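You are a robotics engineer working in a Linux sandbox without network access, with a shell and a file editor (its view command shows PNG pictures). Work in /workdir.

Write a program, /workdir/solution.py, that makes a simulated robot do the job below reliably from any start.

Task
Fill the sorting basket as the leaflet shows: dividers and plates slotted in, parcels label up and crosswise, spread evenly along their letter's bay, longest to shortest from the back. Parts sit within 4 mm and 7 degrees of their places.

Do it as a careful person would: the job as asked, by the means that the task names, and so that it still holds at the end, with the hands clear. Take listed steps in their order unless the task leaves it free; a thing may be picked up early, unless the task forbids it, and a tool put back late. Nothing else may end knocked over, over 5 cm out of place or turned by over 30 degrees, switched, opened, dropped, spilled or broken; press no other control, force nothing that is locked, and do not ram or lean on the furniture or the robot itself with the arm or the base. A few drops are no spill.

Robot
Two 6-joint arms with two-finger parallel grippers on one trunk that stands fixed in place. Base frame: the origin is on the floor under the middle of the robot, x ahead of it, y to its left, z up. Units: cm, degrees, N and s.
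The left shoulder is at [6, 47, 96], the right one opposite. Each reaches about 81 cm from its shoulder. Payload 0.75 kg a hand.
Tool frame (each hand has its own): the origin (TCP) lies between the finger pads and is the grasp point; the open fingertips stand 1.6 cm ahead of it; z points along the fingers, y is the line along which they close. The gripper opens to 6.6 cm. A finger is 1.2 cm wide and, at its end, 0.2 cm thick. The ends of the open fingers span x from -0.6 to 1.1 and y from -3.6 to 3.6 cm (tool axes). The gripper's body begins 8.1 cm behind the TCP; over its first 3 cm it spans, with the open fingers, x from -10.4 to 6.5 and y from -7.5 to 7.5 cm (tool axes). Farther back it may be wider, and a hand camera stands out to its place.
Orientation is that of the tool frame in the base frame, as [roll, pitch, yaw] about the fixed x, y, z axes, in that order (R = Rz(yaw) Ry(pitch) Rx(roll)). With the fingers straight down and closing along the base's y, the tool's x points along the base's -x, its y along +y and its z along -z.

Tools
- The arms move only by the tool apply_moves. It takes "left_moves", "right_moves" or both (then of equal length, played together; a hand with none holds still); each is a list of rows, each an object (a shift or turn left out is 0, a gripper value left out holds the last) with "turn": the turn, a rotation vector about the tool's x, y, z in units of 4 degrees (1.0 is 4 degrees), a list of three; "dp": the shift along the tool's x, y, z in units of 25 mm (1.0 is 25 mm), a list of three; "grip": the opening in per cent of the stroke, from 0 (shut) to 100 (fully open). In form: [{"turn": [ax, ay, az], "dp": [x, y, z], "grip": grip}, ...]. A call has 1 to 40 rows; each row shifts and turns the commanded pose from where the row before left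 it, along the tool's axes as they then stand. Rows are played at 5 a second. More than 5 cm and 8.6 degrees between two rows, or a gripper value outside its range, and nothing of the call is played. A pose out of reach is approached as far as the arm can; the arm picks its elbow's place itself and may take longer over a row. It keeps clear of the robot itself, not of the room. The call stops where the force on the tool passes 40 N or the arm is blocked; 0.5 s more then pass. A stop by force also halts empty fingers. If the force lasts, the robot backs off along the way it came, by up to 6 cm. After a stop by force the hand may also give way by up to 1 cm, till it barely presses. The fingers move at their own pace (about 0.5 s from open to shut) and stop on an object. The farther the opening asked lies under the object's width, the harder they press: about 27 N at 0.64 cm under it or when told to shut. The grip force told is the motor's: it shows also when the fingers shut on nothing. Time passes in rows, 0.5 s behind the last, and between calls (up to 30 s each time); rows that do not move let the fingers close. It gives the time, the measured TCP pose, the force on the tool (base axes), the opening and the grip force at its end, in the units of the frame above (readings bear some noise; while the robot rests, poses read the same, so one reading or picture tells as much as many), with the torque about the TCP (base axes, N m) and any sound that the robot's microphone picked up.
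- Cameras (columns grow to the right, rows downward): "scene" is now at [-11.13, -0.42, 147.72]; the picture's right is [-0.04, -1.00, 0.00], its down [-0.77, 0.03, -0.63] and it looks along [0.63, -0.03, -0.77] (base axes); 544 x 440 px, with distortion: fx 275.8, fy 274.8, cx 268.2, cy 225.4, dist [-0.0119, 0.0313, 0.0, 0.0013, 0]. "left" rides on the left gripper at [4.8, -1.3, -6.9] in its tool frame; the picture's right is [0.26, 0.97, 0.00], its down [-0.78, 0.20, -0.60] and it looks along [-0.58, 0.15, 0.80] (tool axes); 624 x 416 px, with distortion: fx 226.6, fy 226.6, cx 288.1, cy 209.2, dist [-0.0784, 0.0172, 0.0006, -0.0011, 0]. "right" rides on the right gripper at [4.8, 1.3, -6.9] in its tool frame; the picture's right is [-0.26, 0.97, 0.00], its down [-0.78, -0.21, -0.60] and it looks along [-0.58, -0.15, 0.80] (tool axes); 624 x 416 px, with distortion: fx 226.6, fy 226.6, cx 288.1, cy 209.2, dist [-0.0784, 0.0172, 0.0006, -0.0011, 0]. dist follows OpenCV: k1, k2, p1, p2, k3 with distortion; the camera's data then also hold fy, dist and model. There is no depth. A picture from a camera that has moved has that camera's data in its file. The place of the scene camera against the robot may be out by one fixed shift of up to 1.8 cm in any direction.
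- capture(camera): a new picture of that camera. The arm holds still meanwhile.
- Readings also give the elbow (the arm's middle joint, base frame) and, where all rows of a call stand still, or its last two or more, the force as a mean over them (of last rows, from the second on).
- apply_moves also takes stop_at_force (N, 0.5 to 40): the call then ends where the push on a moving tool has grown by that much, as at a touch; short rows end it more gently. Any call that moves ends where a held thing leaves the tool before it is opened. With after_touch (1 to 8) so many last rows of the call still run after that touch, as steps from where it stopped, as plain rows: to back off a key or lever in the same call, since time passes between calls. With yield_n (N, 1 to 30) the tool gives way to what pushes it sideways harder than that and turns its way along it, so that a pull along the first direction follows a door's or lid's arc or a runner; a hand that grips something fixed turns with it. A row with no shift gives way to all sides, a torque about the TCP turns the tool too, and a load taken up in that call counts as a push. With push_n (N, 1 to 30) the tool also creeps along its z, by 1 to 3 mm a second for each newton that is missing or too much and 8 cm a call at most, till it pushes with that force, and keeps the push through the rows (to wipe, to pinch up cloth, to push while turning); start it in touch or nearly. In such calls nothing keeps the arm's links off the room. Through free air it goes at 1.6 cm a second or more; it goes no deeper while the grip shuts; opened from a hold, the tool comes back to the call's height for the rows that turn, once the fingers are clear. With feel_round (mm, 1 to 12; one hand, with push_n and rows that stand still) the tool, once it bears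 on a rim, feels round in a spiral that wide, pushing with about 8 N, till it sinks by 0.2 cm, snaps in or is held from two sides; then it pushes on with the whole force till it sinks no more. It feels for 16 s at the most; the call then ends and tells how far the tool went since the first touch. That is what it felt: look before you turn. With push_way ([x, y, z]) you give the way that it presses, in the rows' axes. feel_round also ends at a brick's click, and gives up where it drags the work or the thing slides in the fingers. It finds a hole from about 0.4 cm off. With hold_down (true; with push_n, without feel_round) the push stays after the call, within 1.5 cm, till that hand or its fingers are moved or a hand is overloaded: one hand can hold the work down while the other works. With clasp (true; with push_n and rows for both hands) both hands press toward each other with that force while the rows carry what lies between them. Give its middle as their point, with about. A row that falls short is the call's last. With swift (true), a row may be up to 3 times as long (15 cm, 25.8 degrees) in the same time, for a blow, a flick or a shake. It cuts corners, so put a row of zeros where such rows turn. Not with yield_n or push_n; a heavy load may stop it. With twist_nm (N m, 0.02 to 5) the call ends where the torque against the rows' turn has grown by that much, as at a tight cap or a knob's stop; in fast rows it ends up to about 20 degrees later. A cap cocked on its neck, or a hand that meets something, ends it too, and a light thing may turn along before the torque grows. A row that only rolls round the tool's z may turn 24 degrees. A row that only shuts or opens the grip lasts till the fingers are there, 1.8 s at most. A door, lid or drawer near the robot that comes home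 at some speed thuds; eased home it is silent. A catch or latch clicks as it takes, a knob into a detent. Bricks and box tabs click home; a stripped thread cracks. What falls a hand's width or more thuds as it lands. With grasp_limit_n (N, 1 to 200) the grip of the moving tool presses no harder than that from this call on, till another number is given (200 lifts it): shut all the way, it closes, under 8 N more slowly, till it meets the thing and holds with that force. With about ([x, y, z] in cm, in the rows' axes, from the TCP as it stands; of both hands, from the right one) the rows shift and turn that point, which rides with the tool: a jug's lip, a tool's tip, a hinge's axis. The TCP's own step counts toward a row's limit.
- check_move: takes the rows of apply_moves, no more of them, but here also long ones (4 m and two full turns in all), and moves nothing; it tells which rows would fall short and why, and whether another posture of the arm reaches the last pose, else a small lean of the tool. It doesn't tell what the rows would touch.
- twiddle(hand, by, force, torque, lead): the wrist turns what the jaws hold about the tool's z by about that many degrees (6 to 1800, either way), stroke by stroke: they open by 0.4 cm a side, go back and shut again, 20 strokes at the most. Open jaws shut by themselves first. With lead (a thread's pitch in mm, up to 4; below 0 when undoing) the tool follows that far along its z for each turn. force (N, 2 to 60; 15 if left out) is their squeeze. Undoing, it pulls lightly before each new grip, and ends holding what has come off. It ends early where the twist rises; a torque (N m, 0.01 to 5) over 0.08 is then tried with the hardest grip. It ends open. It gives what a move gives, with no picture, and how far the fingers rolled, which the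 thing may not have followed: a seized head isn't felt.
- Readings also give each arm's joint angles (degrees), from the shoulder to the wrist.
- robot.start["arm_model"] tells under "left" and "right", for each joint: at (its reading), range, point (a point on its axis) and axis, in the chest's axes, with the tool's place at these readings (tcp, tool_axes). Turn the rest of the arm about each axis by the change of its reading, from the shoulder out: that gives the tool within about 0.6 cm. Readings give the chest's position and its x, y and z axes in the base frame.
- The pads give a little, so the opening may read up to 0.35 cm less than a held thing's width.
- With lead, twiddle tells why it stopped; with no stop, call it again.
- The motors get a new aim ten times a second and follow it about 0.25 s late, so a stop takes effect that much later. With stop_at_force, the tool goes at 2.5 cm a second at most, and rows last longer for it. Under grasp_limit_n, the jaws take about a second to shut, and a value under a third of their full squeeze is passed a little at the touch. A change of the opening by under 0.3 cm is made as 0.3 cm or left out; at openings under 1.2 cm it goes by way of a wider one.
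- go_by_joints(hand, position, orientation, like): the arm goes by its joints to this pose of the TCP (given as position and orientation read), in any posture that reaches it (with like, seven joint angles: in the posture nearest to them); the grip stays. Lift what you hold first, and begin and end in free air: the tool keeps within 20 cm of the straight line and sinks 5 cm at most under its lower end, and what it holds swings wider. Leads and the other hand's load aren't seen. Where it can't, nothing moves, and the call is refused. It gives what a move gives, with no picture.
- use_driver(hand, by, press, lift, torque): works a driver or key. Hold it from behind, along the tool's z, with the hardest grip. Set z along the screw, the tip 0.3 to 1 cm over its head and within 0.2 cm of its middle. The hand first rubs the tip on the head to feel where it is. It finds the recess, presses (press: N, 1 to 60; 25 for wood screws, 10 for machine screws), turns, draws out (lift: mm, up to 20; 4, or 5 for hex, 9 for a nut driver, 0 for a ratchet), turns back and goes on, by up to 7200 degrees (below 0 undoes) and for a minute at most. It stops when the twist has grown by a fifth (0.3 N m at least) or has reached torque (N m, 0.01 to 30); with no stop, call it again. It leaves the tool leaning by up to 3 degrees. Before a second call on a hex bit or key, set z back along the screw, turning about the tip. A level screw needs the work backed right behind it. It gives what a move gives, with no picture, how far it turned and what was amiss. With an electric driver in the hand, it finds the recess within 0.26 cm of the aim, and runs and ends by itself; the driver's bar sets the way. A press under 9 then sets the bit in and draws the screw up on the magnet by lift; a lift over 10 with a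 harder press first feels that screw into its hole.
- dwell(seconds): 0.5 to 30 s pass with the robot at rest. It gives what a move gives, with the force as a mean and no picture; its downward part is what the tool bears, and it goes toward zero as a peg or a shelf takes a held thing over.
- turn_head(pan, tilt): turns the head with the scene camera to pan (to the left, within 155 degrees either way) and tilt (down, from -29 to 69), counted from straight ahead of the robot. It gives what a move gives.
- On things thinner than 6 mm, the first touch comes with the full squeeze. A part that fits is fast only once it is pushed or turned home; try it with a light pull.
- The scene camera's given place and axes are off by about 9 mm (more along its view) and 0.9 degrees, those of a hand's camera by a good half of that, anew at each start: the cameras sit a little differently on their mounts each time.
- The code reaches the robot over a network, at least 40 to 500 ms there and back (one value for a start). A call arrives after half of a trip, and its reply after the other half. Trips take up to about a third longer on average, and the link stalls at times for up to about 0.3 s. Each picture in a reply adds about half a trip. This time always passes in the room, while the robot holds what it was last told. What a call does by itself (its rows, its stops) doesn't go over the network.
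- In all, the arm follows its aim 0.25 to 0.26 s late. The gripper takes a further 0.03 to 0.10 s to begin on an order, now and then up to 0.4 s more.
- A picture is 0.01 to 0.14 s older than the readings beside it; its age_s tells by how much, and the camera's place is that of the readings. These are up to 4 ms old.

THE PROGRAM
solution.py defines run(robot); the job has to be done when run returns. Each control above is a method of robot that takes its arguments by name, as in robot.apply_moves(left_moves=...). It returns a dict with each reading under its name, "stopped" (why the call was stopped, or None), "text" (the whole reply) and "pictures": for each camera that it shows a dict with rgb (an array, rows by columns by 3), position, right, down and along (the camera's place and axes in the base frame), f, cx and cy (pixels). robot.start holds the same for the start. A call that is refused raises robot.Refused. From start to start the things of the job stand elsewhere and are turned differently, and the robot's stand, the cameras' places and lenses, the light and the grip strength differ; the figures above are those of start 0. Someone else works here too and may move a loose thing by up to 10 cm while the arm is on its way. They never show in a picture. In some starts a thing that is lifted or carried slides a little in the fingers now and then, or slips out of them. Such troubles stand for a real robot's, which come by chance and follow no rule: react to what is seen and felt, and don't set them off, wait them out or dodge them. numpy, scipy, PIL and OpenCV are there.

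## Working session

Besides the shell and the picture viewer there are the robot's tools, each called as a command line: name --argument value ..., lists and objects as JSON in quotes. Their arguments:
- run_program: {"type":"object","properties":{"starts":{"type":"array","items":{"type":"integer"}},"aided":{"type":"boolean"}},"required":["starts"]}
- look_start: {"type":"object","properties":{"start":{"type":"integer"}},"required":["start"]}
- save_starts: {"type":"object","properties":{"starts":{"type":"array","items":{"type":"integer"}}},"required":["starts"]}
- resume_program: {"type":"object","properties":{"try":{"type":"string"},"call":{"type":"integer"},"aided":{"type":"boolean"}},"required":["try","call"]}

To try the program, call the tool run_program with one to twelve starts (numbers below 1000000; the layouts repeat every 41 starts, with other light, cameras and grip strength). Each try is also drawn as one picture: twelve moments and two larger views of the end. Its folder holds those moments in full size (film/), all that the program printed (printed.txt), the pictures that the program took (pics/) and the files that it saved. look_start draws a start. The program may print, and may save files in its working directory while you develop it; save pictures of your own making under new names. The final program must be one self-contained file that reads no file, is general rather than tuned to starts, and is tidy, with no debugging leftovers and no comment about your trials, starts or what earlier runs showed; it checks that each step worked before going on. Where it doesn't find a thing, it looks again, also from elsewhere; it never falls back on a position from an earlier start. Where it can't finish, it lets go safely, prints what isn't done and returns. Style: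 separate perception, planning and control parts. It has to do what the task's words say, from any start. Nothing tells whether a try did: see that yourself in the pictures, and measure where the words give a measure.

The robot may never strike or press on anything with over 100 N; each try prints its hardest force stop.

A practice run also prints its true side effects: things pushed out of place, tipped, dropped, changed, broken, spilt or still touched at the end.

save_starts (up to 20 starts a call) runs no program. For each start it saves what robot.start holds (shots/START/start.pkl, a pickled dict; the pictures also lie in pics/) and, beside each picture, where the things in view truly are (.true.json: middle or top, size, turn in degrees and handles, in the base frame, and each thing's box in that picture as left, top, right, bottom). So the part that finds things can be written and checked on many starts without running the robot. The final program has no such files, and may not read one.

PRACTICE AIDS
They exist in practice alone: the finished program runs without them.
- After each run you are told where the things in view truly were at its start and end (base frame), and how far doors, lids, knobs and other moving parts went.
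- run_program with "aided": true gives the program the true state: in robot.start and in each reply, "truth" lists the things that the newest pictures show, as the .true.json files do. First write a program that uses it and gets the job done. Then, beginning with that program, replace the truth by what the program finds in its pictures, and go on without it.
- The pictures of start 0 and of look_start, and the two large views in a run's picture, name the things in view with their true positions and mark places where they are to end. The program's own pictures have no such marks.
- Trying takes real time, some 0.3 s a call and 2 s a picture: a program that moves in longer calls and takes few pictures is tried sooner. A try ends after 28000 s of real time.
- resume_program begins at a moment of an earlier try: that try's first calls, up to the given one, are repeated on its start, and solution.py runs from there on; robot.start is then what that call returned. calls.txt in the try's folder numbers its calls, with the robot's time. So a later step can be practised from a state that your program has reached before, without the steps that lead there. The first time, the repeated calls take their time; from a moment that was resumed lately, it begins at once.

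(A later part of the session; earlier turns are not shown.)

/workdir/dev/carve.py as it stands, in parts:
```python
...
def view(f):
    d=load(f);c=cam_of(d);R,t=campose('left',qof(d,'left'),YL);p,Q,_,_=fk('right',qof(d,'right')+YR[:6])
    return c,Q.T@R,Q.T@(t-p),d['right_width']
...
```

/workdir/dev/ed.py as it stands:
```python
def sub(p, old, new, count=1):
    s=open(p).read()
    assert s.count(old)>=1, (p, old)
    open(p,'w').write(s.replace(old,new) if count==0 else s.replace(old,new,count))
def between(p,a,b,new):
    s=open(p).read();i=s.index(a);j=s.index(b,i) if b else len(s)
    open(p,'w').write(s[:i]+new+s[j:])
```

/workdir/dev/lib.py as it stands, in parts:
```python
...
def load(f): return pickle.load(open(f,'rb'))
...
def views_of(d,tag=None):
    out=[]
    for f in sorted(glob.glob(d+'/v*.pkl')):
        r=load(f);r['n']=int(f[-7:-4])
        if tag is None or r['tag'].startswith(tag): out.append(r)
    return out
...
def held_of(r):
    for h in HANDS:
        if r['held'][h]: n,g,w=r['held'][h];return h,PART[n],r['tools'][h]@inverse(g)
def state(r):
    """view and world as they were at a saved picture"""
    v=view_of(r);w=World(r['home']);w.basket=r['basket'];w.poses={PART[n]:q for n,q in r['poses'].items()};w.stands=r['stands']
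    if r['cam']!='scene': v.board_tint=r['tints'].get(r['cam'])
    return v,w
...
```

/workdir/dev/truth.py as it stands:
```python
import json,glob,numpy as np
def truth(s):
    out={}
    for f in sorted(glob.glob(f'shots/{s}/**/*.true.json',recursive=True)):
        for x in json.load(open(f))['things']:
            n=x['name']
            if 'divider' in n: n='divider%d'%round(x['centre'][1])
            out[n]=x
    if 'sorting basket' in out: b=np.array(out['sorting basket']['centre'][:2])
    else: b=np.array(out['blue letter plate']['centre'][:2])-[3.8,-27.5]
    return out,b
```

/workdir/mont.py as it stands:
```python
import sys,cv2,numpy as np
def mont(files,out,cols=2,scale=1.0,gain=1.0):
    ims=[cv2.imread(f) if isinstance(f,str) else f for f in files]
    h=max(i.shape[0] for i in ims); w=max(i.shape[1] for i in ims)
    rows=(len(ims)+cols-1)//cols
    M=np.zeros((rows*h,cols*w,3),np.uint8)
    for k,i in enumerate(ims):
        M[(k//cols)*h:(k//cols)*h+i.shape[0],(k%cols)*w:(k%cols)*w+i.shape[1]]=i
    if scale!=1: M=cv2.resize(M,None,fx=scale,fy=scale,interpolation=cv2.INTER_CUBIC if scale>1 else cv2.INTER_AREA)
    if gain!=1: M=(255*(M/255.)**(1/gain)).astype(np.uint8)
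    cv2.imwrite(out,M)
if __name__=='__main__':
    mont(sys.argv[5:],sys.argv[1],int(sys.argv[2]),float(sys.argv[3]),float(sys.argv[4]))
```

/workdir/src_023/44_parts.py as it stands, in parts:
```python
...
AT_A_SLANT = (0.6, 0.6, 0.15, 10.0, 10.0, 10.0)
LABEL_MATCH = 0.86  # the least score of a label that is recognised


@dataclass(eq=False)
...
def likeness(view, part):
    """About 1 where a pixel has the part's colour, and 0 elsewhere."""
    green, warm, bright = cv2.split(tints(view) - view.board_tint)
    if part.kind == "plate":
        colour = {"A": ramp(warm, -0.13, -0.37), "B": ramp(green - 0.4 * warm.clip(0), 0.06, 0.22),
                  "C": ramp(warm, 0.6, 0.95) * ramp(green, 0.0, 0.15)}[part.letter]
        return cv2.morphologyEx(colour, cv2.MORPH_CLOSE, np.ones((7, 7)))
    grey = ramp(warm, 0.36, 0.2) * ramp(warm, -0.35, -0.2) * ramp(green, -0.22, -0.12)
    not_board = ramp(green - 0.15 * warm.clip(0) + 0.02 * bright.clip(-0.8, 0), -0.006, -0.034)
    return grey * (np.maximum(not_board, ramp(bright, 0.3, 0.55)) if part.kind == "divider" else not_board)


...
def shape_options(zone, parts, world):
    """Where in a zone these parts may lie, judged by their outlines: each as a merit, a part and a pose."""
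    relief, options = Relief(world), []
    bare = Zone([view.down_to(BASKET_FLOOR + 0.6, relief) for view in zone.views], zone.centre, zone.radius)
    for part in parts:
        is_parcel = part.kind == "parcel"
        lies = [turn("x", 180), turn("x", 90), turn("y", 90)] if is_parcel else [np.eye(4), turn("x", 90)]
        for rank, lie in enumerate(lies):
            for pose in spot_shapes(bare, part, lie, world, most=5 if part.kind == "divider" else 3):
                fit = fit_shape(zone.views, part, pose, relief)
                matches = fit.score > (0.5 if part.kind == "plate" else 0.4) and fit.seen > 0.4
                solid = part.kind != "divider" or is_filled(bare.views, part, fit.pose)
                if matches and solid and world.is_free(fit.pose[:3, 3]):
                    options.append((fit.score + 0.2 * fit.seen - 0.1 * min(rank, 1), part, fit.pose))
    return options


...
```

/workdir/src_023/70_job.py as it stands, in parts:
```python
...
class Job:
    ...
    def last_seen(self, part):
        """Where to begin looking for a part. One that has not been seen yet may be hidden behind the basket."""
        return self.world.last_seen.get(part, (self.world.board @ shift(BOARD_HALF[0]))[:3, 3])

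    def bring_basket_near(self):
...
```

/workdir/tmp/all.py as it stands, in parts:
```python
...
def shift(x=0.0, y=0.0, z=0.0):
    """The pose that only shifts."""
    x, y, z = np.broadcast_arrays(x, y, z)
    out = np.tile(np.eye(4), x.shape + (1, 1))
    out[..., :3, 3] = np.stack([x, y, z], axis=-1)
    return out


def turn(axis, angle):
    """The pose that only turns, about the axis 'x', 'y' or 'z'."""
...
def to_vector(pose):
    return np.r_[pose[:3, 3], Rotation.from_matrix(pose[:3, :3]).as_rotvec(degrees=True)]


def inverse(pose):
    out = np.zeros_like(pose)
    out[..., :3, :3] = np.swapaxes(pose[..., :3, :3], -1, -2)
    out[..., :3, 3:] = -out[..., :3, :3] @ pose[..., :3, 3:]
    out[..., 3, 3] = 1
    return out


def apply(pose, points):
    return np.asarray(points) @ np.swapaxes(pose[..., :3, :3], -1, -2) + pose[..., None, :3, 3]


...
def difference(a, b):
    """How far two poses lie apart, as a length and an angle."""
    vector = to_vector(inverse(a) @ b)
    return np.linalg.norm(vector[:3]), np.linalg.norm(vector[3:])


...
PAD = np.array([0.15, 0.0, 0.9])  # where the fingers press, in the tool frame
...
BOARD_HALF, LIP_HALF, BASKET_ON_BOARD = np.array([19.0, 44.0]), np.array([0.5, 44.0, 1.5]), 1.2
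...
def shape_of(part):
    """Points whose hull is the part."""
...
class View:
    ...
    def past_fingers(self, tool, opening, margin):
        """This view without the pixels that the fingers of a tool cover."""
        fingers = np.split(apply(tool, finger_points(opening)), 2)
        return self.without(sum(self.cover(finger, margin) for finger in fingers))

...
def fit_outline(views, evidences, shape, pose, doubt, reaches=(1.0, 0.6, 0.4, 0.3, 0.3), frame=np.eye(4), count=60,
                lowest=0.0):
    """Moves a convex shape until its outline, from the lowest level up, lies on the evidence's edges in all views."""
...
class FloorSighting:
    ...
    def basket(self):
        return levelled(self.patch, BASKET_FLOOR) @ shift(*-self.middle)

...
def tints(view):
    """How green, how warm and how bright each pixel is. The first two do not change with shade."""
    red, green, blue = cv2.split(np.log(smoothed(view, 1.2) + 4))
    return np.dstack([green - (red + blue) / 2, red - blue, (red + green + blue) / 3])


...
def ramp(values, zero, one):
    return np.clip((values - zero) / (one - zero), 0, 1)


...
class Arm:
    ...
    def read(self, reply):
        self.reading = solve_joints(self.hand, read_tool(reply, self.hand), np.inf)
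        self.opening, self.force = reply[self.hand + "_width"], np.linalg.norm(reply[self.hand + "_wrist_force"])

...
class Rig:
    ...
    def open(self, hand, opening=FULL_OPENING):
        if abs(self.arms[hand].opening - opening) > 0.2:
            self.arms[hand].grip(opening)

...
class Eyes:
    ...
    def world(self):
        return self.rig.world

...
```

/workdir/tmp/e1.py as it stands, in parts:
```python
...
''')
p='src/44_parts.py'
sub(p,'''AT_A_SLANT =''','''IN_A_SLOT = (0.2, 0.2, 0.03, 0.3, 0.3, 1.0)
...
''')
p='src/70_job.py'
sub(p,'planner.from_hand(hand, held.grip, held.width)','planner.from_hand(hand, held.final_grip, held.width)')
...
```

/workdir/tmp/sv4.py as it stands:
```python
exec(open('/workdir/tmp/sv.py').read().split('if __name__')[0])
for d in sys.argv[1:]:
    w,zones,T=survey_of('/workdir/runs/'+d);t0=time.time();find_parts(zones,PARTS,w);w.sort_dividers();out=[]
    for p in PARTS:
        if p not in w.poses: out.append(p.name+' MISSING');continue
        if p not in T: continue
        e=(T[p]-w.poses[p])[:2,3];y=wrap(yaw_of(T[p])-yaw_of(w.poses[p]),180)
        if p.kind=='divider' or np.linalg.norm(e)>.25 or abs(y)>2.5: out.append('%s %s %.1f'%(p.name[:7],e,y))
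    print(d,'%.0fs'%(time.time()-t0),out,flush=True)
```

View /workdir/tmp/m.png

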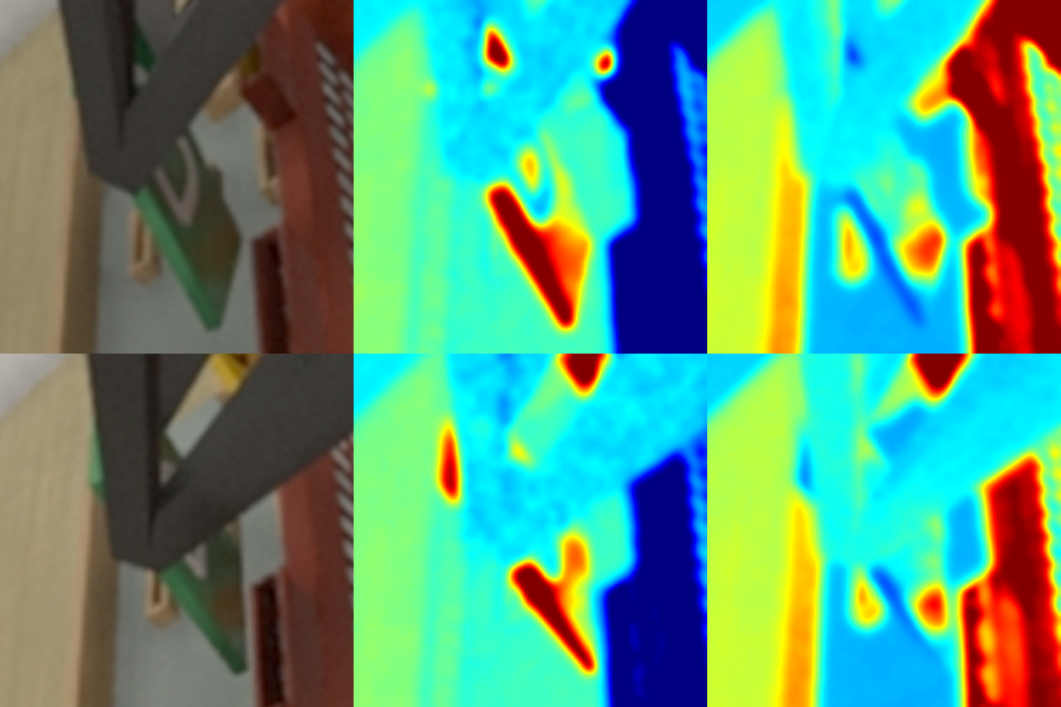

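```bash
cd /workdir && cat > tmp/g2.py <<'E'
exec(open('/workdir/dev/lib.py').read())
old=likeness
def new(view,part):
    if part.letter!='B' or part.kind!='plate': return old(view,part)
    green, warm, bright = cv2.split(tints(view) - view.board_tint)
    colour=ramp(green - 0.4 * warm.clip(0) * ramp(bright,-0.5,0.0), 0.04, 0.16)*ramp(warm,1.3,1.0)
    return cv2.morphologyEx(colour, cv2.MORPH_CLOSE, np.ones((7, 7)))
def fits(v,r,h,p,q,L):
    vv=v.past_fingers(r['tools'][h],r['opening'][h],2);pad=r['tools'][h]@shift(*PAD);shape=apply(inverse(pad)@q,shape_of(p));wob=3. if r['opening'][h]>1 else 1.
    F=[fit_outline([vv],[L(vv,p)],shape,pad@turn('y',s),(.2,.2,.2,wob,6,wob),(.7,.5,.4,.3,.3,.3),r['tools'][h],count=80) for s in (0,12,-12)]
    b=max(F,key=lambda fit: fit.score - 0.05 * difference(fit.pose, pad)[0]- 0.005 * difference(fit.pose, pad)[1])
    return '%.2f %.2f %s'%(b.score,b.seen,to_vector(inverse(pad)@b.pose).round(1))
for d in sorted(glob.glob('/workdir/runs/02[1-3]_start*')):
  if not d[-1].isdigit(): continue
  k=collections.Counter()
  for r in views_of(d):
    H=held_of(r) if r.get('held') else None
    if not H or H[1].kind!='plate' or r['cam'] in (H[0],'scene'): continue
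    h,p,q=H;k[p]+=1
    if k[p]>3: continue
    v,w=state(r)
    print(d[-11:],r['n'],p.letter,'%.1f'%r['opening'][h],fits(v,r,h,p,q,old),'|',fits(v,r,h,p,q,new) if p.letter=='B' else '',flush=True)
E
python3 tmp/g2.py
```

```text
023_start10 53 A 0.3 0.80 0.69 [-0.  -0.2 -0.   0.3 -1.1 -0.6] | 
023_start10 55 A 0.3 0.93 0.62 [ 0.  -0.1 -0.1 -0.1 -0.1  0. ] | 
023_start10 56 A 0.3 0.43 0.60 [0.  0.  0.  0.  0.3 0.1] | 
023_start10 73 C 3.9 0.93 0.55 [ 0.1 -0.  -0.1  0.3  1.5  0.5] | 
023_start10 74 C 3.9 0.58 0.36 [-0.1 -0.1 -0.   0.3 -4.  -0.8] | 
023_start10 89 B 3.9 0.54 0.46 [-0.  -0.1 -0.1 -0.2 -9.4 -0.7] | 0.94 0.46 [ 0.  -0.  -0.1 -0.5 -9.7 -0.7]
023_start10 90 B 3.9 0.55 0.46 [-0.  -0.1 -0.1 -0.3 -9.5 -0.8] | 0.92 0.46 [ 0.  -0.1 -0.1 -0.4 -9.6 -0.8]
023_start10 91 B 3.9 0.53 0.47 [-0.  -0.1 -0.1 -0.4 -9.3 -0.8] | 0.92 0.47 [-0.  -0.1 -0.1 -0.4 -9.7 -1. ]
023_start12 35 A 0.3 0.93 0.76 [ 0.  -0.1 -0.1 -0.2  0.5 -0.3] | 
023_start12 36 A 0.3 0.49 0.74 [ 0.1 -0.   0.  -0.1 -0.2 -0.2] | 
023_start12 41 C 0.3 0.97 0.69 [-0.1 -0.2  0.   0.1 -0.2  0.3] | 
023_start12 42 C 0.3 0.49 0.68 [ 0.   0.  -0.   0.   0.2  0.1] | 
023_start12 46 B 0.3 0.93 0.57 [-0.  -0.1 -0.2  0.2 -1.6 -0.3] | 0.93 0.57 [-0.1 -0.1 -0.1  0.2 -1.1 -0.1]
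023_start12 47 B 0.3 0.97 0.56 [-0.   0.  -0.1  0.1 -0.1 -0.2] | 0.97 0.57 [-0.  -0.  -0.   0.1  0.8 -0. ]
023_start12 48 B 0.3 0.39 0.54 [-0.  -0.  -0.   0.1  0.3 -0.2] | 0.52 0.56 [  0.1   0.2  -0.1  -0.1 -10.2  -0.4]
023_start26 51 A 0.3 0.65 0.66 [-0.   0.  -0.1 -0.3 -0.7 -0.4] | 
023_start26 53 A 0.3 0.95 0.70 [ 0.   0.1 -0.1 -0.1 -0.4  0.3] | 
023_start26 54 A 0.3 0.47 0.68 [ 0.   0.  -0.1  0.1  0.7  0. ] | 
023_start26 59 C 0.3 0.89 0.62 [0.  0.  0.  0.  2.1 0.1] | 
023_start26 60 C 0.3 0.48 0.60 [ 0.   0.   0.  -0.1 -9.7 -0.1] | 
023_start26 64 B 3.9 0.85 0.55 [ 0.   0.  -0.  -0.1  1.1 -0.4] | 0.92 0.56 [ 0.  -0.  -0.  -0.4  0.8  0.1]
023_start26 65 B 3.9 0.20 0.34 [-0.   0.  -0.  -0.  -1.2 -0.3] | 0.35 0.31 [-0.1  0.  -0.   0.   8.6 -0.2]
/023_start4 107 A 3.9 0.94 0.56 [-0.  -0.   0.1 -0.2 -0.7 -0.1] | 
/023_start4 108 A 3.9 0.31 0.36 [-0.   0.  -0.   0.  -0.8 -0.2] | 
/023_start4 112 A 0.3 0.77 0.68 [-0.  -0.1 -0.1  0.5 -1.6 -0.6] | 
/023_start4 120 C 3.9 0.89 0.61 [ 0.2 -0.   0.1  1.5 -1.9 -1.1] | 
/023_start4 121 C 3.9 0.87 0.59 [ 0.1  0.  -0.   0.3  1.2  0.2] | 
/023_start4 122 C 3.9 0.62 0.36 [-0.1  0.1 -0.1 -0.   5.8 -1.4] | 
/023_start4 134 B 3.9 0.81 0.53 [ 0.  -0.  -0.1 -1.3 -0.2 -0.9] | 0.87 0.54 [ 0.1 -0.  -0.  -0.2  0.5 -0.1]
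/023_start4 135 B 3.9 0.76 0.34 [ 0.  -0.  -0.  -0.1  0.  -0.2] | 0.97 0.34 [ 0.  -0.  -0.   0.2  0.3  0.4]
/023_start4 136 B 3.9 0.29 0.28 [ 0.  -0.  -0.   0.   0.5 -0.1] | 0.50 0.28 [ 0.1 -0.  -0.1 -0.3 -7.4 -0.8]
```

```bash
cd /workdir && python3 - <<'E'
import sys;sys.path.insert(0,'dev')
from ed import *
sub('src/44_parts.py','''        colour = {"A": ramp(warm, -0.13, -0.37), "B": ramp(green - 0.4 * warm.clip(0), 0.06, 0.22),
                  "C": ramp(warm, 0.6, 0.95) * ramp(green, 0.0, 0.15)}[part.letter]
''','''        mirrors_basket = ramp(bright, 0.0, -0.5)  # which makes a shaded green face look brown
        colour = {"A": ramp(warm, -0.13, -0.37),
                  "B": ramp(green - 0.4 * warm.clip(0) * (1 - mirrors_basket), 0.04, 0.17) * ramp(warm, 1.3, 1.0),
                  "C": ramp(warm, 0.6, 0.95) * ramp(green, 0.0, 0.15)}[part.letter]
''')
sub('src/44_parts.py','''                matches = fit.score > (0.5 if part.kind == "plate" else 0.4) and fit.seen > 0.4
''','''                score, seen = LEAST_MATCH[part.kind]
                matches = fit.score > score and fit.seen > seen
''')
sub('src/44_parts.py','''LABEL_MATCH = 0.86  # the least score of a label that is recognised
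''','''LABEL_MATCH = 0.86  # the least score of a label that is recognised
LEAST_MATCH = {"parcel": (0.4, 0.4), "plate": (0.5, 0.4), "divider": (0.4, 0.25)}  # an outline's score and share seen
''')
E
grep -n -i "divider" runs/023_start4/log.txt | cut -c1-220 | head -60; python3 - <<'E'
import json,glob,numpy as np
for s in range(0,40,2):
    f=glob.glob(f'/workdir/shots/{s}/pics/*scene*.true.json')[0]
    T=json.load(open(f))
    T=T if isinstance(T,list) else T.get('things',T)
    print(s,[(t['name'][:9],np.round(t.get('middle',t.get('top')),1).tolist(),t.get('turn',t.get('turn_deg'))) for t in T if 'divider' in t['name'] and 'stand' not in t['name']])
E
```

```text
2:survey t=173 real 172 call 58 v25 missing ['right divider']
3:  SEARCH right divider [79.21  2.22 75.8 ] t=173 real 172 call 58 v25
12:left divider t=570 real 431 call 189 v73
30:  v88 RESULT left divider +0 [0. 0. 0. 0.] truth-est [ 0.24  0.03 -0.  ] yaw -0 tilt 0 (est tilt 0)
31:right divider t=707 real 550 call 262 v89
42:  v92 RESULT right divider +0 [0. 0. 0. 0.] truth-est [ 0.34  0.05 -0.  ] yaw -0 tilt 0 (est tilt 0)Traceback (most recent call last):
  File "<stdin>", line 6, in <module>
    return _wrapfunc(a, 'round', decimals=decimals, out=out)
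    return _wrapit(obj, method, *args, **kwds)
    result = getattr(arr, method)(*args, **kwds)
TypeError: unsupported operand type(s) for *: 'NoneType' and 'float'
```

```bash
cd /workdir && (python3 tmp/sv4.py 016_start{0,7,12,20} 017_start{0,4} 018_start{2,10,26} > tmp/a.txt 2>&1 & python3 tmp/sv4.py 019_start{0,10,15,22} 023_start{4,10,12,26} > tmp/b.txt 2>&1; wait; cat tmp/a.txt tmp/b.txt)
```

```text
016_start0 39s ['left di [ 0.08 -0.11] 0.1', 'right d [ 0.16 -0.01] -0.0', 'thick p [ 0.26 -0.22] -0.1', 'tiny pa [ 0.28 -0.21] -0.3', 'long pa [ 0.24 -0.07] -0.2', 'slim pa [ 0.31 -0.08] -0.3']
016_start7 40s ['left di [-0.04 -0.1 ] -0.1', 'right d [0.06 0.02] -0.0']
016_start12 40s ['left di [ 0.09 -0.05] 0.0', 'right d [0.04 0.03] -0.1']
016_start20 43s ['left di [ 1.1  41.46] -0.0', 'right d [-0.1   5.28] -0.0']
017_start0 37s ['left di [ 0.11 -0.04] 0.0', 'right d [ 0.14 -0.02] -0.1', 'thick p [ 0.26 -0.2 ] 0.2', 'tiny pa [ 0.28 -0.18] -0.4', 'long pa [ 0.26 -0.07] -0.2', 'slim pa [ 0.31 -0.09] -0.2']
017_start4 37s ['left di [-0.45  0.25] 0.1', 'right d [0.04 0.26] 0.0', 'plate A [-0.29  0.09] -0.2', 'plate C [-0.26  0.1 ] -0.6', 'plate B [-0.37  0.09] -1.2']
018_start2 42s ['left di [0.13 0.13] 0.1', 'right d [0.11 0.01] -0.2']
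018_start10 40s ['left di [0.09 0.03] 0.2', 'right d [0.12 0.22] 0.2']
018_start26 45s ['left di [-0.07 -0.14] 0.0', 'right d [0.01 0.03] 0.1', 'stubby  [-0.19 -0.42] 0.1']
019_start0 39s ['left di [-0.03 -0.08] 0.3', 'right d [0.01 0.04] 0.3', 'tiny pa [ 0.26 -0.09] -0.2', 'slim pa [0.27 0.01] -0.0']
019_start10 37s ['left di [ 0.15 -0.03] 0.2', 'right d [0.18 0.19] 0.3']
019_start15 39s ['left di [ 0.   -0.06] -0.0', 'right d [-0.09  0.1 ] -0.1']
019_start22 39s ['left di [0.11 0.06] 0.1', 'right d [0.14 0.03] 0.1']
023_start4 35s ['left di [-0.24 -0.06] 0.1', 'right d [-0.26  0.11] -0.0']
023_start10 37s ['left di [ 0.11 -0.02] 0.3', 'right d [0.13 0.21] 0.3']
023_start12 41s ['left di [ 0.45 41.54] -0.0', 'right d [-0.02  5.23] -0.1']
023_start26 46s ['left di [-0.11 -0.11] 0.1', 'right d [0.   0.03] 0.2', 'stubby  [ 0.03 -0.43] 0.3']
```

```bash
cd /workdir && sed -n 1,45p runs/023_start4/log.txt | cut -c1-200; cat src/30_kit.py | sed -n 1,136p
```

```text
home [61.41  1.96] 0.8376872722170494 t=128 real 80 call 35 v14
survey t=173 real 172 call 58 v25 missing ['right divider']
  SEARCH right divider [79.21  2.22 75.8 ] t=173 real 172 call 58 v25
  SEARCHED [ 59.58 -39.43  79.71  -0.01  -0.02   1.01] truth-est [ 1.23  0.17 -0.01] yaw -0 tilt 0 (est tilt 0) t=447 real 344 call 133 v57
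slide to [-12.97  -2.19] t=447 real 344 call 133 v57
    basket [-0.01 -0.01  0.07] [-0.01 -0.01] 0.07
    basket [-0.03  0.01 -0.01] [-0.04  0.  ] 0.06
    both [-0.01 -0.15 -0.59] at [-9.49 -2.33 -0.85] lead [[-0.5, 0.2, -0.0], [-0.4, 0.2, 0.8]] [1.36, 1.39]
    both [ 0.02 -0.04  0.08] at [-11.96  -1.97  -0.19] lead [[-0.6, 0.1, 0.0], [-0.3, 0.1, 0.7]] [1.36, 1.39]
    both [0.04 0.01 0.  ] at [-12.72  -1.89   0.08] lead [[-0.5, 0.0, 0.0], [-0.2, -0.0, 0.7]] [1.36, 1.39]
  RELOCATE t=508 real 394 call 169 v65
left divider t=570 real 431 call 189 v73
slide to [-14.94  -4.22] t=570 real 434 call 189 v73
    basket [0.01 0.04 0.05] [-12.76  -2.05] -0.01
    basket [ 0.02 -0.03  0.04] [-12.74  -2.07] 0.03
    both [ 0.12  0.1  -0.53] at [-13.9   -3.43   0.23] lead [[-0.0, -0.4, -0.3], [-0.9, -0.3, -0.5]] [1.36, 1.43]
    both [-0.05 -0.04  0.09] at [-14.63  -4.     0.61] lead [[-0.0, -0.3, -0.3], [-1.1, -0.2, -0.5]] [1.36, 1.43]
    both [0.01 0.03 0.07] at [-14.66  -4.15   0.12] lead [[-0.2, -0.1, -0.3], [-1.3, -0.1, -0.5]] [1.36, 1.43]
    both [ 0.03 -0.06 -0.21] at [-14.88  -4.15   0.02] lead [[-0.2, 0.0, 0.0], [-1.3, 0.1, -0.4]] [1.36, 1.43]
  RELOCATE t=629 real 490 call 222 v83
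 pick right axis y pad [-2.   0.   1.9] lean 30 tip 0 at [ 60.97 -33.99  79.7 ]
  v85 confirm moved 0.19 0 truth-est [-0.24  0.14 -0.  ] yaw 0 tilt 0 (est tilt 0)
 put right axis y pad [-1.98  0.    1.86] lean 30 tip 0 at [46.33  3.14 80.1 ]
  v86 grip unseen truth-est [-0.14  0.01  0.01] yaw 0 tilt 0 (est tilt 0)
  tilt 0
  v87 grip unseen truth-est [-0.1   0.01  0.04] yaw -0 tilt 0 (est tilt 0)
    sinks 1 True [ 0.06 -0.   -0.07] F [ 3.3  7.  -0.8] w 0.31
    sinks 1 True [0.26 0.08 0.18] F [-0.6 -1.4  6.7] w 0.31
  seated [ 0.38  0.07  0.11 -0.07  0.2  -0.03] right
  v88 RESULT left divider +0 [0. 0. 0. 0.] truth-est [ 0.24  0.03 -0.  ] yaw -0 tilt 0 (est tilt 0)
right divider t=707 real 550 call 262 v89
 pick right axis y pad [-2.   0.   1.9] lean 0 tip 0 at [ 59.58 -39.43  79.71]
  v89 confirm moved 0.01 0 truth-est [ 1.22  0.17 -0.01] yaw -0 tilt 0 (est tilt 0)
 put right axis y pad [-1.89  0.    2.04] lean 0 tip 0 at [46.59 -8.02 80.1 ]
  v90 grip unseen truth-est [1.33 0.03 0.05] yaw 0 tilt 0 (est tilt 0)
  tilt 0
  v91 grip unseen truth-est [1.29 0.08 0.07] yaw 0 tilt 0 (est tilt 0)
    sinks 1 True [-0.08  0.09 -0.24] F [-0.6  1.3  1.8] w 0.31
    sinks 1 True [-0.21  0.2   0.12] F [-2.4 -0.2 13.5] w 0.31
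  seated [-0.23  0.25 -0.14  0.07  0.23  0.78] right
    basket [0.71 0.25 0.91] [-14.21  -4.19] 1.35
  v92 RESULT right divider +0 [0. 0. 0. 0.] truth-est [ 0.34  0.05 -0.  ] yaw -0 tilt 0 (est tilt 0)
plate A t=750 real 586 call 287 v93
slide to [-17.03   1.75] t=750 real 590 call 287 v93
    basket [0.01 0.02 0.05] [-14.2   -4.16] 1.40
# ======================================================================================================================
# Model of the kit
#
# The basket frame lies on the middle of the basket's floor, with x to its back and y to its left. The frame of a part
# lies in its middle: x along its length, y across it, z up, so that a parcel's letter stands upright toward +y.
# ======================================================================================================================

TABLE_TOP, BOARD_TOP, BASKET_FLOOR = 75.0, 75.8, 76.2
BOARD_HALF, LIP_HALF, BASKET_ON_BOARD = np.array([19.0, 44.0]), np.array([0.5, 44.0, 1.5]), 1.2
LEAFLET_FOOT, LEAFLET_SIDE, LEAFLET_SLOPE, LEAFLET_TOP = 23.0, 8.0, 1.8, 103.0  # from the middle of the board
TABLE_FRONT, TABLE_SIDE = -20.5, 58.0  # from the middle of the board
FLOOR_HALF, RIM_HALF, RIM_TOP = np.array([12.3, 16.3]), np.array([15.7, 19.6]), 10.7
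RIM_PINCH, RIM_WIDTH = (-14.9, 9.7), 1.4  # x and z at which the front rim is held, and its width
SLOT_Y, RIB_TOP = 5.57, 5.75
POCKET_X, POCKET_TOP, POCKET_FLOOR = 15.1, 12.4, 10.85
SLOT_DEPTH = {"parcel": 0.0, "plate": POCKET_TOP - POCKET_FLOOR, "divider": RIB_TOP}
BAY_Y = {"A": 11.17, "B": 0.0, "C": -11.17}
HOLE_STEP = np.array([0.78, 0.39])
# The strokes of the letters, for a height of 1.
LETTERS = {"A": [[(-0.38, -0.48), (0, 0.5), (0.4, -0.5)], [(-0.25, -0.18), (0.28, -0.2)]],
           "B": [[(0.13, 0.03), (0.26, 0.21), (0.18, 0.44), (-0.37, 0.48), (-0.37, -0.47), (0.06, -0.51), (0.3, -0.33),
                  (0.32, -0.15), (0.13, 0.03), (-0.37, 0.04)]],
           "C": [[(0.3, 0.38), (0.07, 0.5), (-0.21, 0.4), (-0.38, 0.1), (-0.28, -0.32), (-0.06, -0.5), (0.17, -0.49),
                  (0.3, -0.39)]]}


@dataclass(eq=False)
class Part:
    name: str
    kind: str
    size: np.ndarray
    place: np.ndarray  # in the basket frame
    letter: str = ""
    letter_height: float = 0.0
    label_skew: float = 0.0


def divider(name, y):
    return Part(name, "divider", np.array([27.2, 0.4, 7.8]), flat_pose(0, y, 3.9, 0))


def plate(letter):
    place = flat_pose(POCKET_X, BAY_Y[letter], POCKET_FLOOR + 2.75, -90)
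    return Part(f"plate {letter}", "plate", np.array([4.0, 0.4, 5.5]), place, letter)


def parcel(name, letter, x, size, *label):
    place = flat_pose(x, BAY_Y[letter], size[2] / 2, -90)
    return Part(f"{name} parcel", "parcel", np.array(size), place, letter, *label)


# What the leaflet shows, in the order of its steps.
DIVIDERS = [divider("left divider", SLOT_Y), divider("right divider", -SLOT_Y)]
PLATES = [plate("A"), plate("C"), plate("B")]
PARCELS = [parcel("thick", "A", 8.68, (8.9, 4.9, 4.0), 2.01, -2.0),
           parcel("flat", "A", 1.68, (7.7, 4.1, 1.9), 1.97, 0.0),
           parcel("tiny", "A", -9.48, (4.7, 2.9, 1.8), 1.52, 1.7),
           parcel("roll", "A", -4.3, (6.5, 3.0, 2.4), 1.57, 0.0),
           parcel("long", "B", 7.9, (9.1, 4.5, 3.0), 2.2, 0.0),
           parcel("short", "B", -0.03, (6.9, 3.9, 2.6), 2.2, 1.0),
           parcel("slim", "B", -7.9, (5.5, 2.9, 2.0), 1.66, 0.0),
           parcel("wide", "C", 7.98, (8.5, 5.3, 2.6), 2.07, -1.1),
           parcel("square", "C", -0.12, (6.1, 4.9, 3.2), 2.11, 0.0),
           parcel("stubby", "C", -8.03, (4.9, 3.3, 2.8), 1.84, 1.1)]
PARTS = DIVIDERS + PLATES + PARCELS


FLIPS = np.array([np.eye(4), turn("z", 180), turn("x", 180), turn("y", 180)])  # a box looks the same after these


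def turned_like(pose, model):
    """Of the two ways round in which a divider or a plate looks the same, the one that is nearer to a model."""
    return pose if pose[:3, 0] @ model[:3, 0] > 0 else pose @ FLIPS[1]


def is_upright(part, pose):
    """Whether this is a divider or a plate that stands on its edge."""
    return part.kind != "parcel" and abs(pose[2, 2]) > 0.7


def is_hole(index):
    """Whether the basket's floor has a hole at these (row, half column) numbers; its middle has a blank patch."""
    row, column = np.moveaxis(index, -1, 0)
    blank = (row >= -2) & (row <= 3) & (column >= -12) & (column <= 14)
    return (abs(row) <= 14) & (abs(column) <= 38) & ((row + column) % 2 == 0) & ~blank


def basket_height(x, y):
    """The height of the basket over its floor at places in its frame, and not a number beside it."""
    corner = 1.5
    beyond = np.hypot(np.maximum(abs(x) - FLOOR_HALF[0] + corner, 0), np.maximum(abs(y) - FLOOR_HALF[1] + corner, 0))
    height = np.interp(beyond - corner, [0, 1.7, 2.0, 3.45], [0, 8.9, RIM_TOP, RIM_TOP], right=np.nan)
    height = np.where((abs(x) < 5.4) & (height > 10), 11.3, height)
    height = np.where((abs(x) > 11.6) & (abs(abs(y) - SLOT_Y) < 0.5), np.maximum(height, RIB_TOP), height)
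    pocket = (abs(x - POCKET_X) < 0.6) & (abs(wrap(y, BAY_Y["A"])) < 2.35) & (abs(y) < 15)
    return np.where(pocket, POCKET_TOP, height)


def rounded_outline(half, radius, z):
    """Points round a level rectangle with round corners."""
    angle = np.radians(np.linspace(0, 90, 4))
    quarter = np.column_stack([half[0] - radius + radius * np.cos(angle), half[1] - radius + radius * np.sin(angle)])
    flat = np.vstack([quarter * signs for signs in ((1, 1), (-1, 1), (-1, -1), (1, -1))])
    return np.column_stack([flat, np.full(len(flat), z)])


BASKET_SHAPE = np.vstack([rounded_outline(RIM_HALF, 4.0, RIM_TOP - 0.2), rounded_outline(FLOOR_HALF + 0.2, 1.5, -0.4)])
# Points on the outer edge of the rim, beside the corners, handles and pockets, each with its outward direction.
RIM_EDGE = np.array([(-15.55, y, 10.45, -1, 0, 0) for y in np.arange(-15, 15.1, 1.25)]
                    + [(15.55, side * y, 10.45, 1, 0, 0) for side in (1, -1) for y in (3.5, 4.5, 5.5, 6.5, 7.5, 15)]
                    + [(end * x, side * 19.33, 10.45, 0, side, 0) for side in (1, -1) for end in (1, -1)
                       for x in (6.5, 7.5, 8.5, 9.5, 10.5, 11.5)])


def shape_of(part):
    """Points whose hull is the part."""
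    half = part.size / 2
    if part.kind == "parcel":
        return np.vstack([rounded_outline(half - inset, 0.45 - inset, sign * (half[2] - drop))
                          for inset, drop in ((0.0, 0.45), (0.13, 0.13), (0.4, 0.0)) for sign in (-1, 1)])
    corners = box_corners(half)
    if part.kind == "divider":
        corners[corners[:, 2] < 0, 0] *= 0.915
    return corners


def label_half(parcel):
    return np.array([min(4.1, parcel.size[0] - 1.85), parcel.size[1] - 0.65]) / 2


def stand_of(part, pose):
    """The wooden stand that holds a divider or a plate at first, as a pose and half its size."""
    half = np.array([11.0, 1.1, 1.0]) if part.kind == "divider" else np.array([2.5, 1.0, 0.7])
    return levelled(pose, BOARD_TOP + half[2]), half
```

```bash
cd /workdir && python3 - <<'E'
import sys;sys.path.insert(0,'dev')
from ed import *
sub('src/70_job.py','''        """Where to begin looking for a part. One that has not been seen yet may be hidden behind the basket."""
        return self.world.last_seen.get(part, (self.world.board @ shift(BOARD_HALF[0]))[:3, 3])
''','''        """Where to begin looking for a part. One not yet seen may stand by its like, or lie behind the basket."""
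        likes = [pose for each, pose in self.world.poses.items() if each.kind == part.kind != "parcel"]
        return self.world.last_seen.get(part, (likes or [self.world.board @ shift(BOARD_HALF[0])])[0][:3, 3])
''')
E
cat dev/truth.py; python3 - <<'E'
import json,glob,numpy as np
f=glob.glob(f'/workdir/shots/31/pics/*scene*.true.json')[0]
T=json.load(open(f));print(type(T)); 
for t in (T if isinstance(T,list) else T['things']): print(str(t)[:260])
E
```

```text
import json,glob,numpy as np
def truth(s):
    out={}
    for f in sorted(glob.glob(f'shots/{s}/**/*.true.json',recursive=True)):
        for x in json.load(open(f))['things']:
            n=x['name']
            if 'divider' in n: n='divider%d'%round(x['centre'][1])
            out[n]=x
    if 'sorting basket' in out: b=np.array(out['sorting basket']['centre'][:2])
    else: b=np.array(out['blue letter plate']['centre'][:2])-[3.8,-27.5]
    return out,b
<class 'dict'>
{'name': 'basket divider', 'centre': [40.0, -35.0, 79.7], 'size': [0.4, 27.2, 7.8], 'yaw': -90.0, 'tilt': 0, 'foot_top_z': [75.8, 83.6], 'box': [360, 189, 384, 254]}
{'name': 'basket divider', 'centre': [40.0, -40.2, 79.7], 'size': [0.4, 27.2, 7.8], 'yaw': -90.0, 'tilt': 0, 'foot_top_z': [75.8, 83.6], 'box': [372, 189, 400, 255]}
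{'name': 'blue letter plate', 'centre': [45.0, -26.5, 78.5], 'size': [4.0, 0.4, 5.5], 'yaw': -90.0, 'tilt': 0, 'foot_top_z': [75.8, 81.3], 'box': [338, 206, 352, 214]}
{'name': 'green letter plate', 'centre': [54.0, -26.5, 78.5], 'size': [4.0, 0.4, 5.5], 'yaw': -90.0, 'tilt': 0, 'foot_top_z': [75.8, 81.3], 'box': [335, 189, 348, 198]}
{'name': 'yellow letter plate', 'centre': [49.5, -26.5, 78.5], 'size': [4.0, 0.4, 5.5], 'yaw': -90.0, 'tilt': 0, 'foot_top_z': [75.8, 81.3], 'box': [336, 197, 349, 206]}
{'name': 'thick parcel', 'centre': [43.5, 41.8, 77.8], 'size': [8.9, 4.9, 4.0], 'yaw': 93.0, 'tilt': 0, 'foot_top_z': [75.8, 79.8], 'box': [161, 201, 188, 216]}
{'name': 'flat parcel', 'centre': [35.5, -27.0, 76.7], 'size': [7.7, 4.1, 1.9], 'yaw': -98.0, 'tilt': 180, 'foot_top_z': [75.8, 77.7], 'box': [337, 227, 359, 240]}
{'name': 'roll parcel', 'centre': [26.5, 27.5, 77.0], 'size': [6.5, 3.0, 2.4], 'yaw': -78.0, 'tilt': 0, 'foot_top_z': [75.8, 78.2], 'box': [191, 241, 210, 253]}
{'name': 'tiny parcel', 'centre': [49.8, 39.4, 76.7], 'size': [4.7, 2.9, 1.8], 'yaw': -65.0, 'tilt': 0, 'foot_top_z': [75.8, 77.6], 'box': [180, 194, 192, 202]}
{'name': 'long parcel', 'centre': [26.5, 38.5, 77.3], 'size': [9.1, 4.5, 3.0], 'yaw': -95.0, 'tilt': 180, 'foot_top_z': [75.8, 78.8], 'box': [156, 238, 185, 253]}
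{'name': 'short parcel', 'centre': [44.2, 27.8, 77.1], 'size': [6.9, 3.9, 2.6], 'yaw': -86.0, 'tilt': 0, 'foot_top_z': [75.8, 78.4], 'box': [200, 204, 219, 215]}
{'name': 'slim parcel', 'centre': [34.6, 42.6, 76.8], 'size': [5.5, 2.9, 2.0], 'yaw': -174.0, 'tilt': 0, 'foot_top_z': [75.8, 77.8], 'box': [161, 221, 172, 235]}
{'name': 'wide parcel', 'centre': [26.5, -27.0, 77.1], 'size': [8.5, 5.3, 2.6], 'yaw': -83.0, 'tilt': 0, 'foot_top_z': [75.8, 78.4], 'box': [339, 245, 367, 263]}
{'name': 'square parcel', 'centre': [35.3, 28.5, 77.4], 'size': [6.1, 4.9, 3.2], 'yaw': -94.0, 'tilt': 180, 'foot_top_z': [75.8, 79.0], 'box': [193, 219, 213, 235]}
{'name': 'stubby parcel', 'centre': [61.7, 14.2, 76.4], 'size': [4.9, 3.3, 2.8], 'yaw': -50.0, 'tilt': 0, 'foot_top_z': [75.0, 77.8]}
{'name': 'sorting basket', 'centre': [41.2, 1.0, 82.2], 'size': [39.4, 31.4, 12.8], 'yaw': -90.0, 'tilt': 0, 'foot_top_z': [75.8, 88.6], 'box': [216, 169, 334, 249]}
```

```bash
cd /workdir && grep -n -A4 "def last_seen" src/70_job.py && cat dev/mk.sh && dev/mk.sh e10 && python3 -c "import ast;ast.parse(open('solution.py').read())" && rm -rf src_024 && cp -r src src_024
```

```text
44:    def last_seen(self, part):
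45-        """Where to begin looking for a part. One not yet seen may stand by its like, or lie behind the basket."""
46-        likes = [pose for each, pose in self.world.poses.items() if each.kind == part.kind != "parcel"]
47-        return self.world.last_seen.get(part, (likes or [self.world.board @ shift(BOARD_HALF[0])])[0][:3, 3])
48-
#!/bin/bash
cd /workdir; cat src/*.py dev/harness.py dev/aid.py dev/hooks.py dev/$1.py > solution.py; python3 -m py_compile solution.py
```

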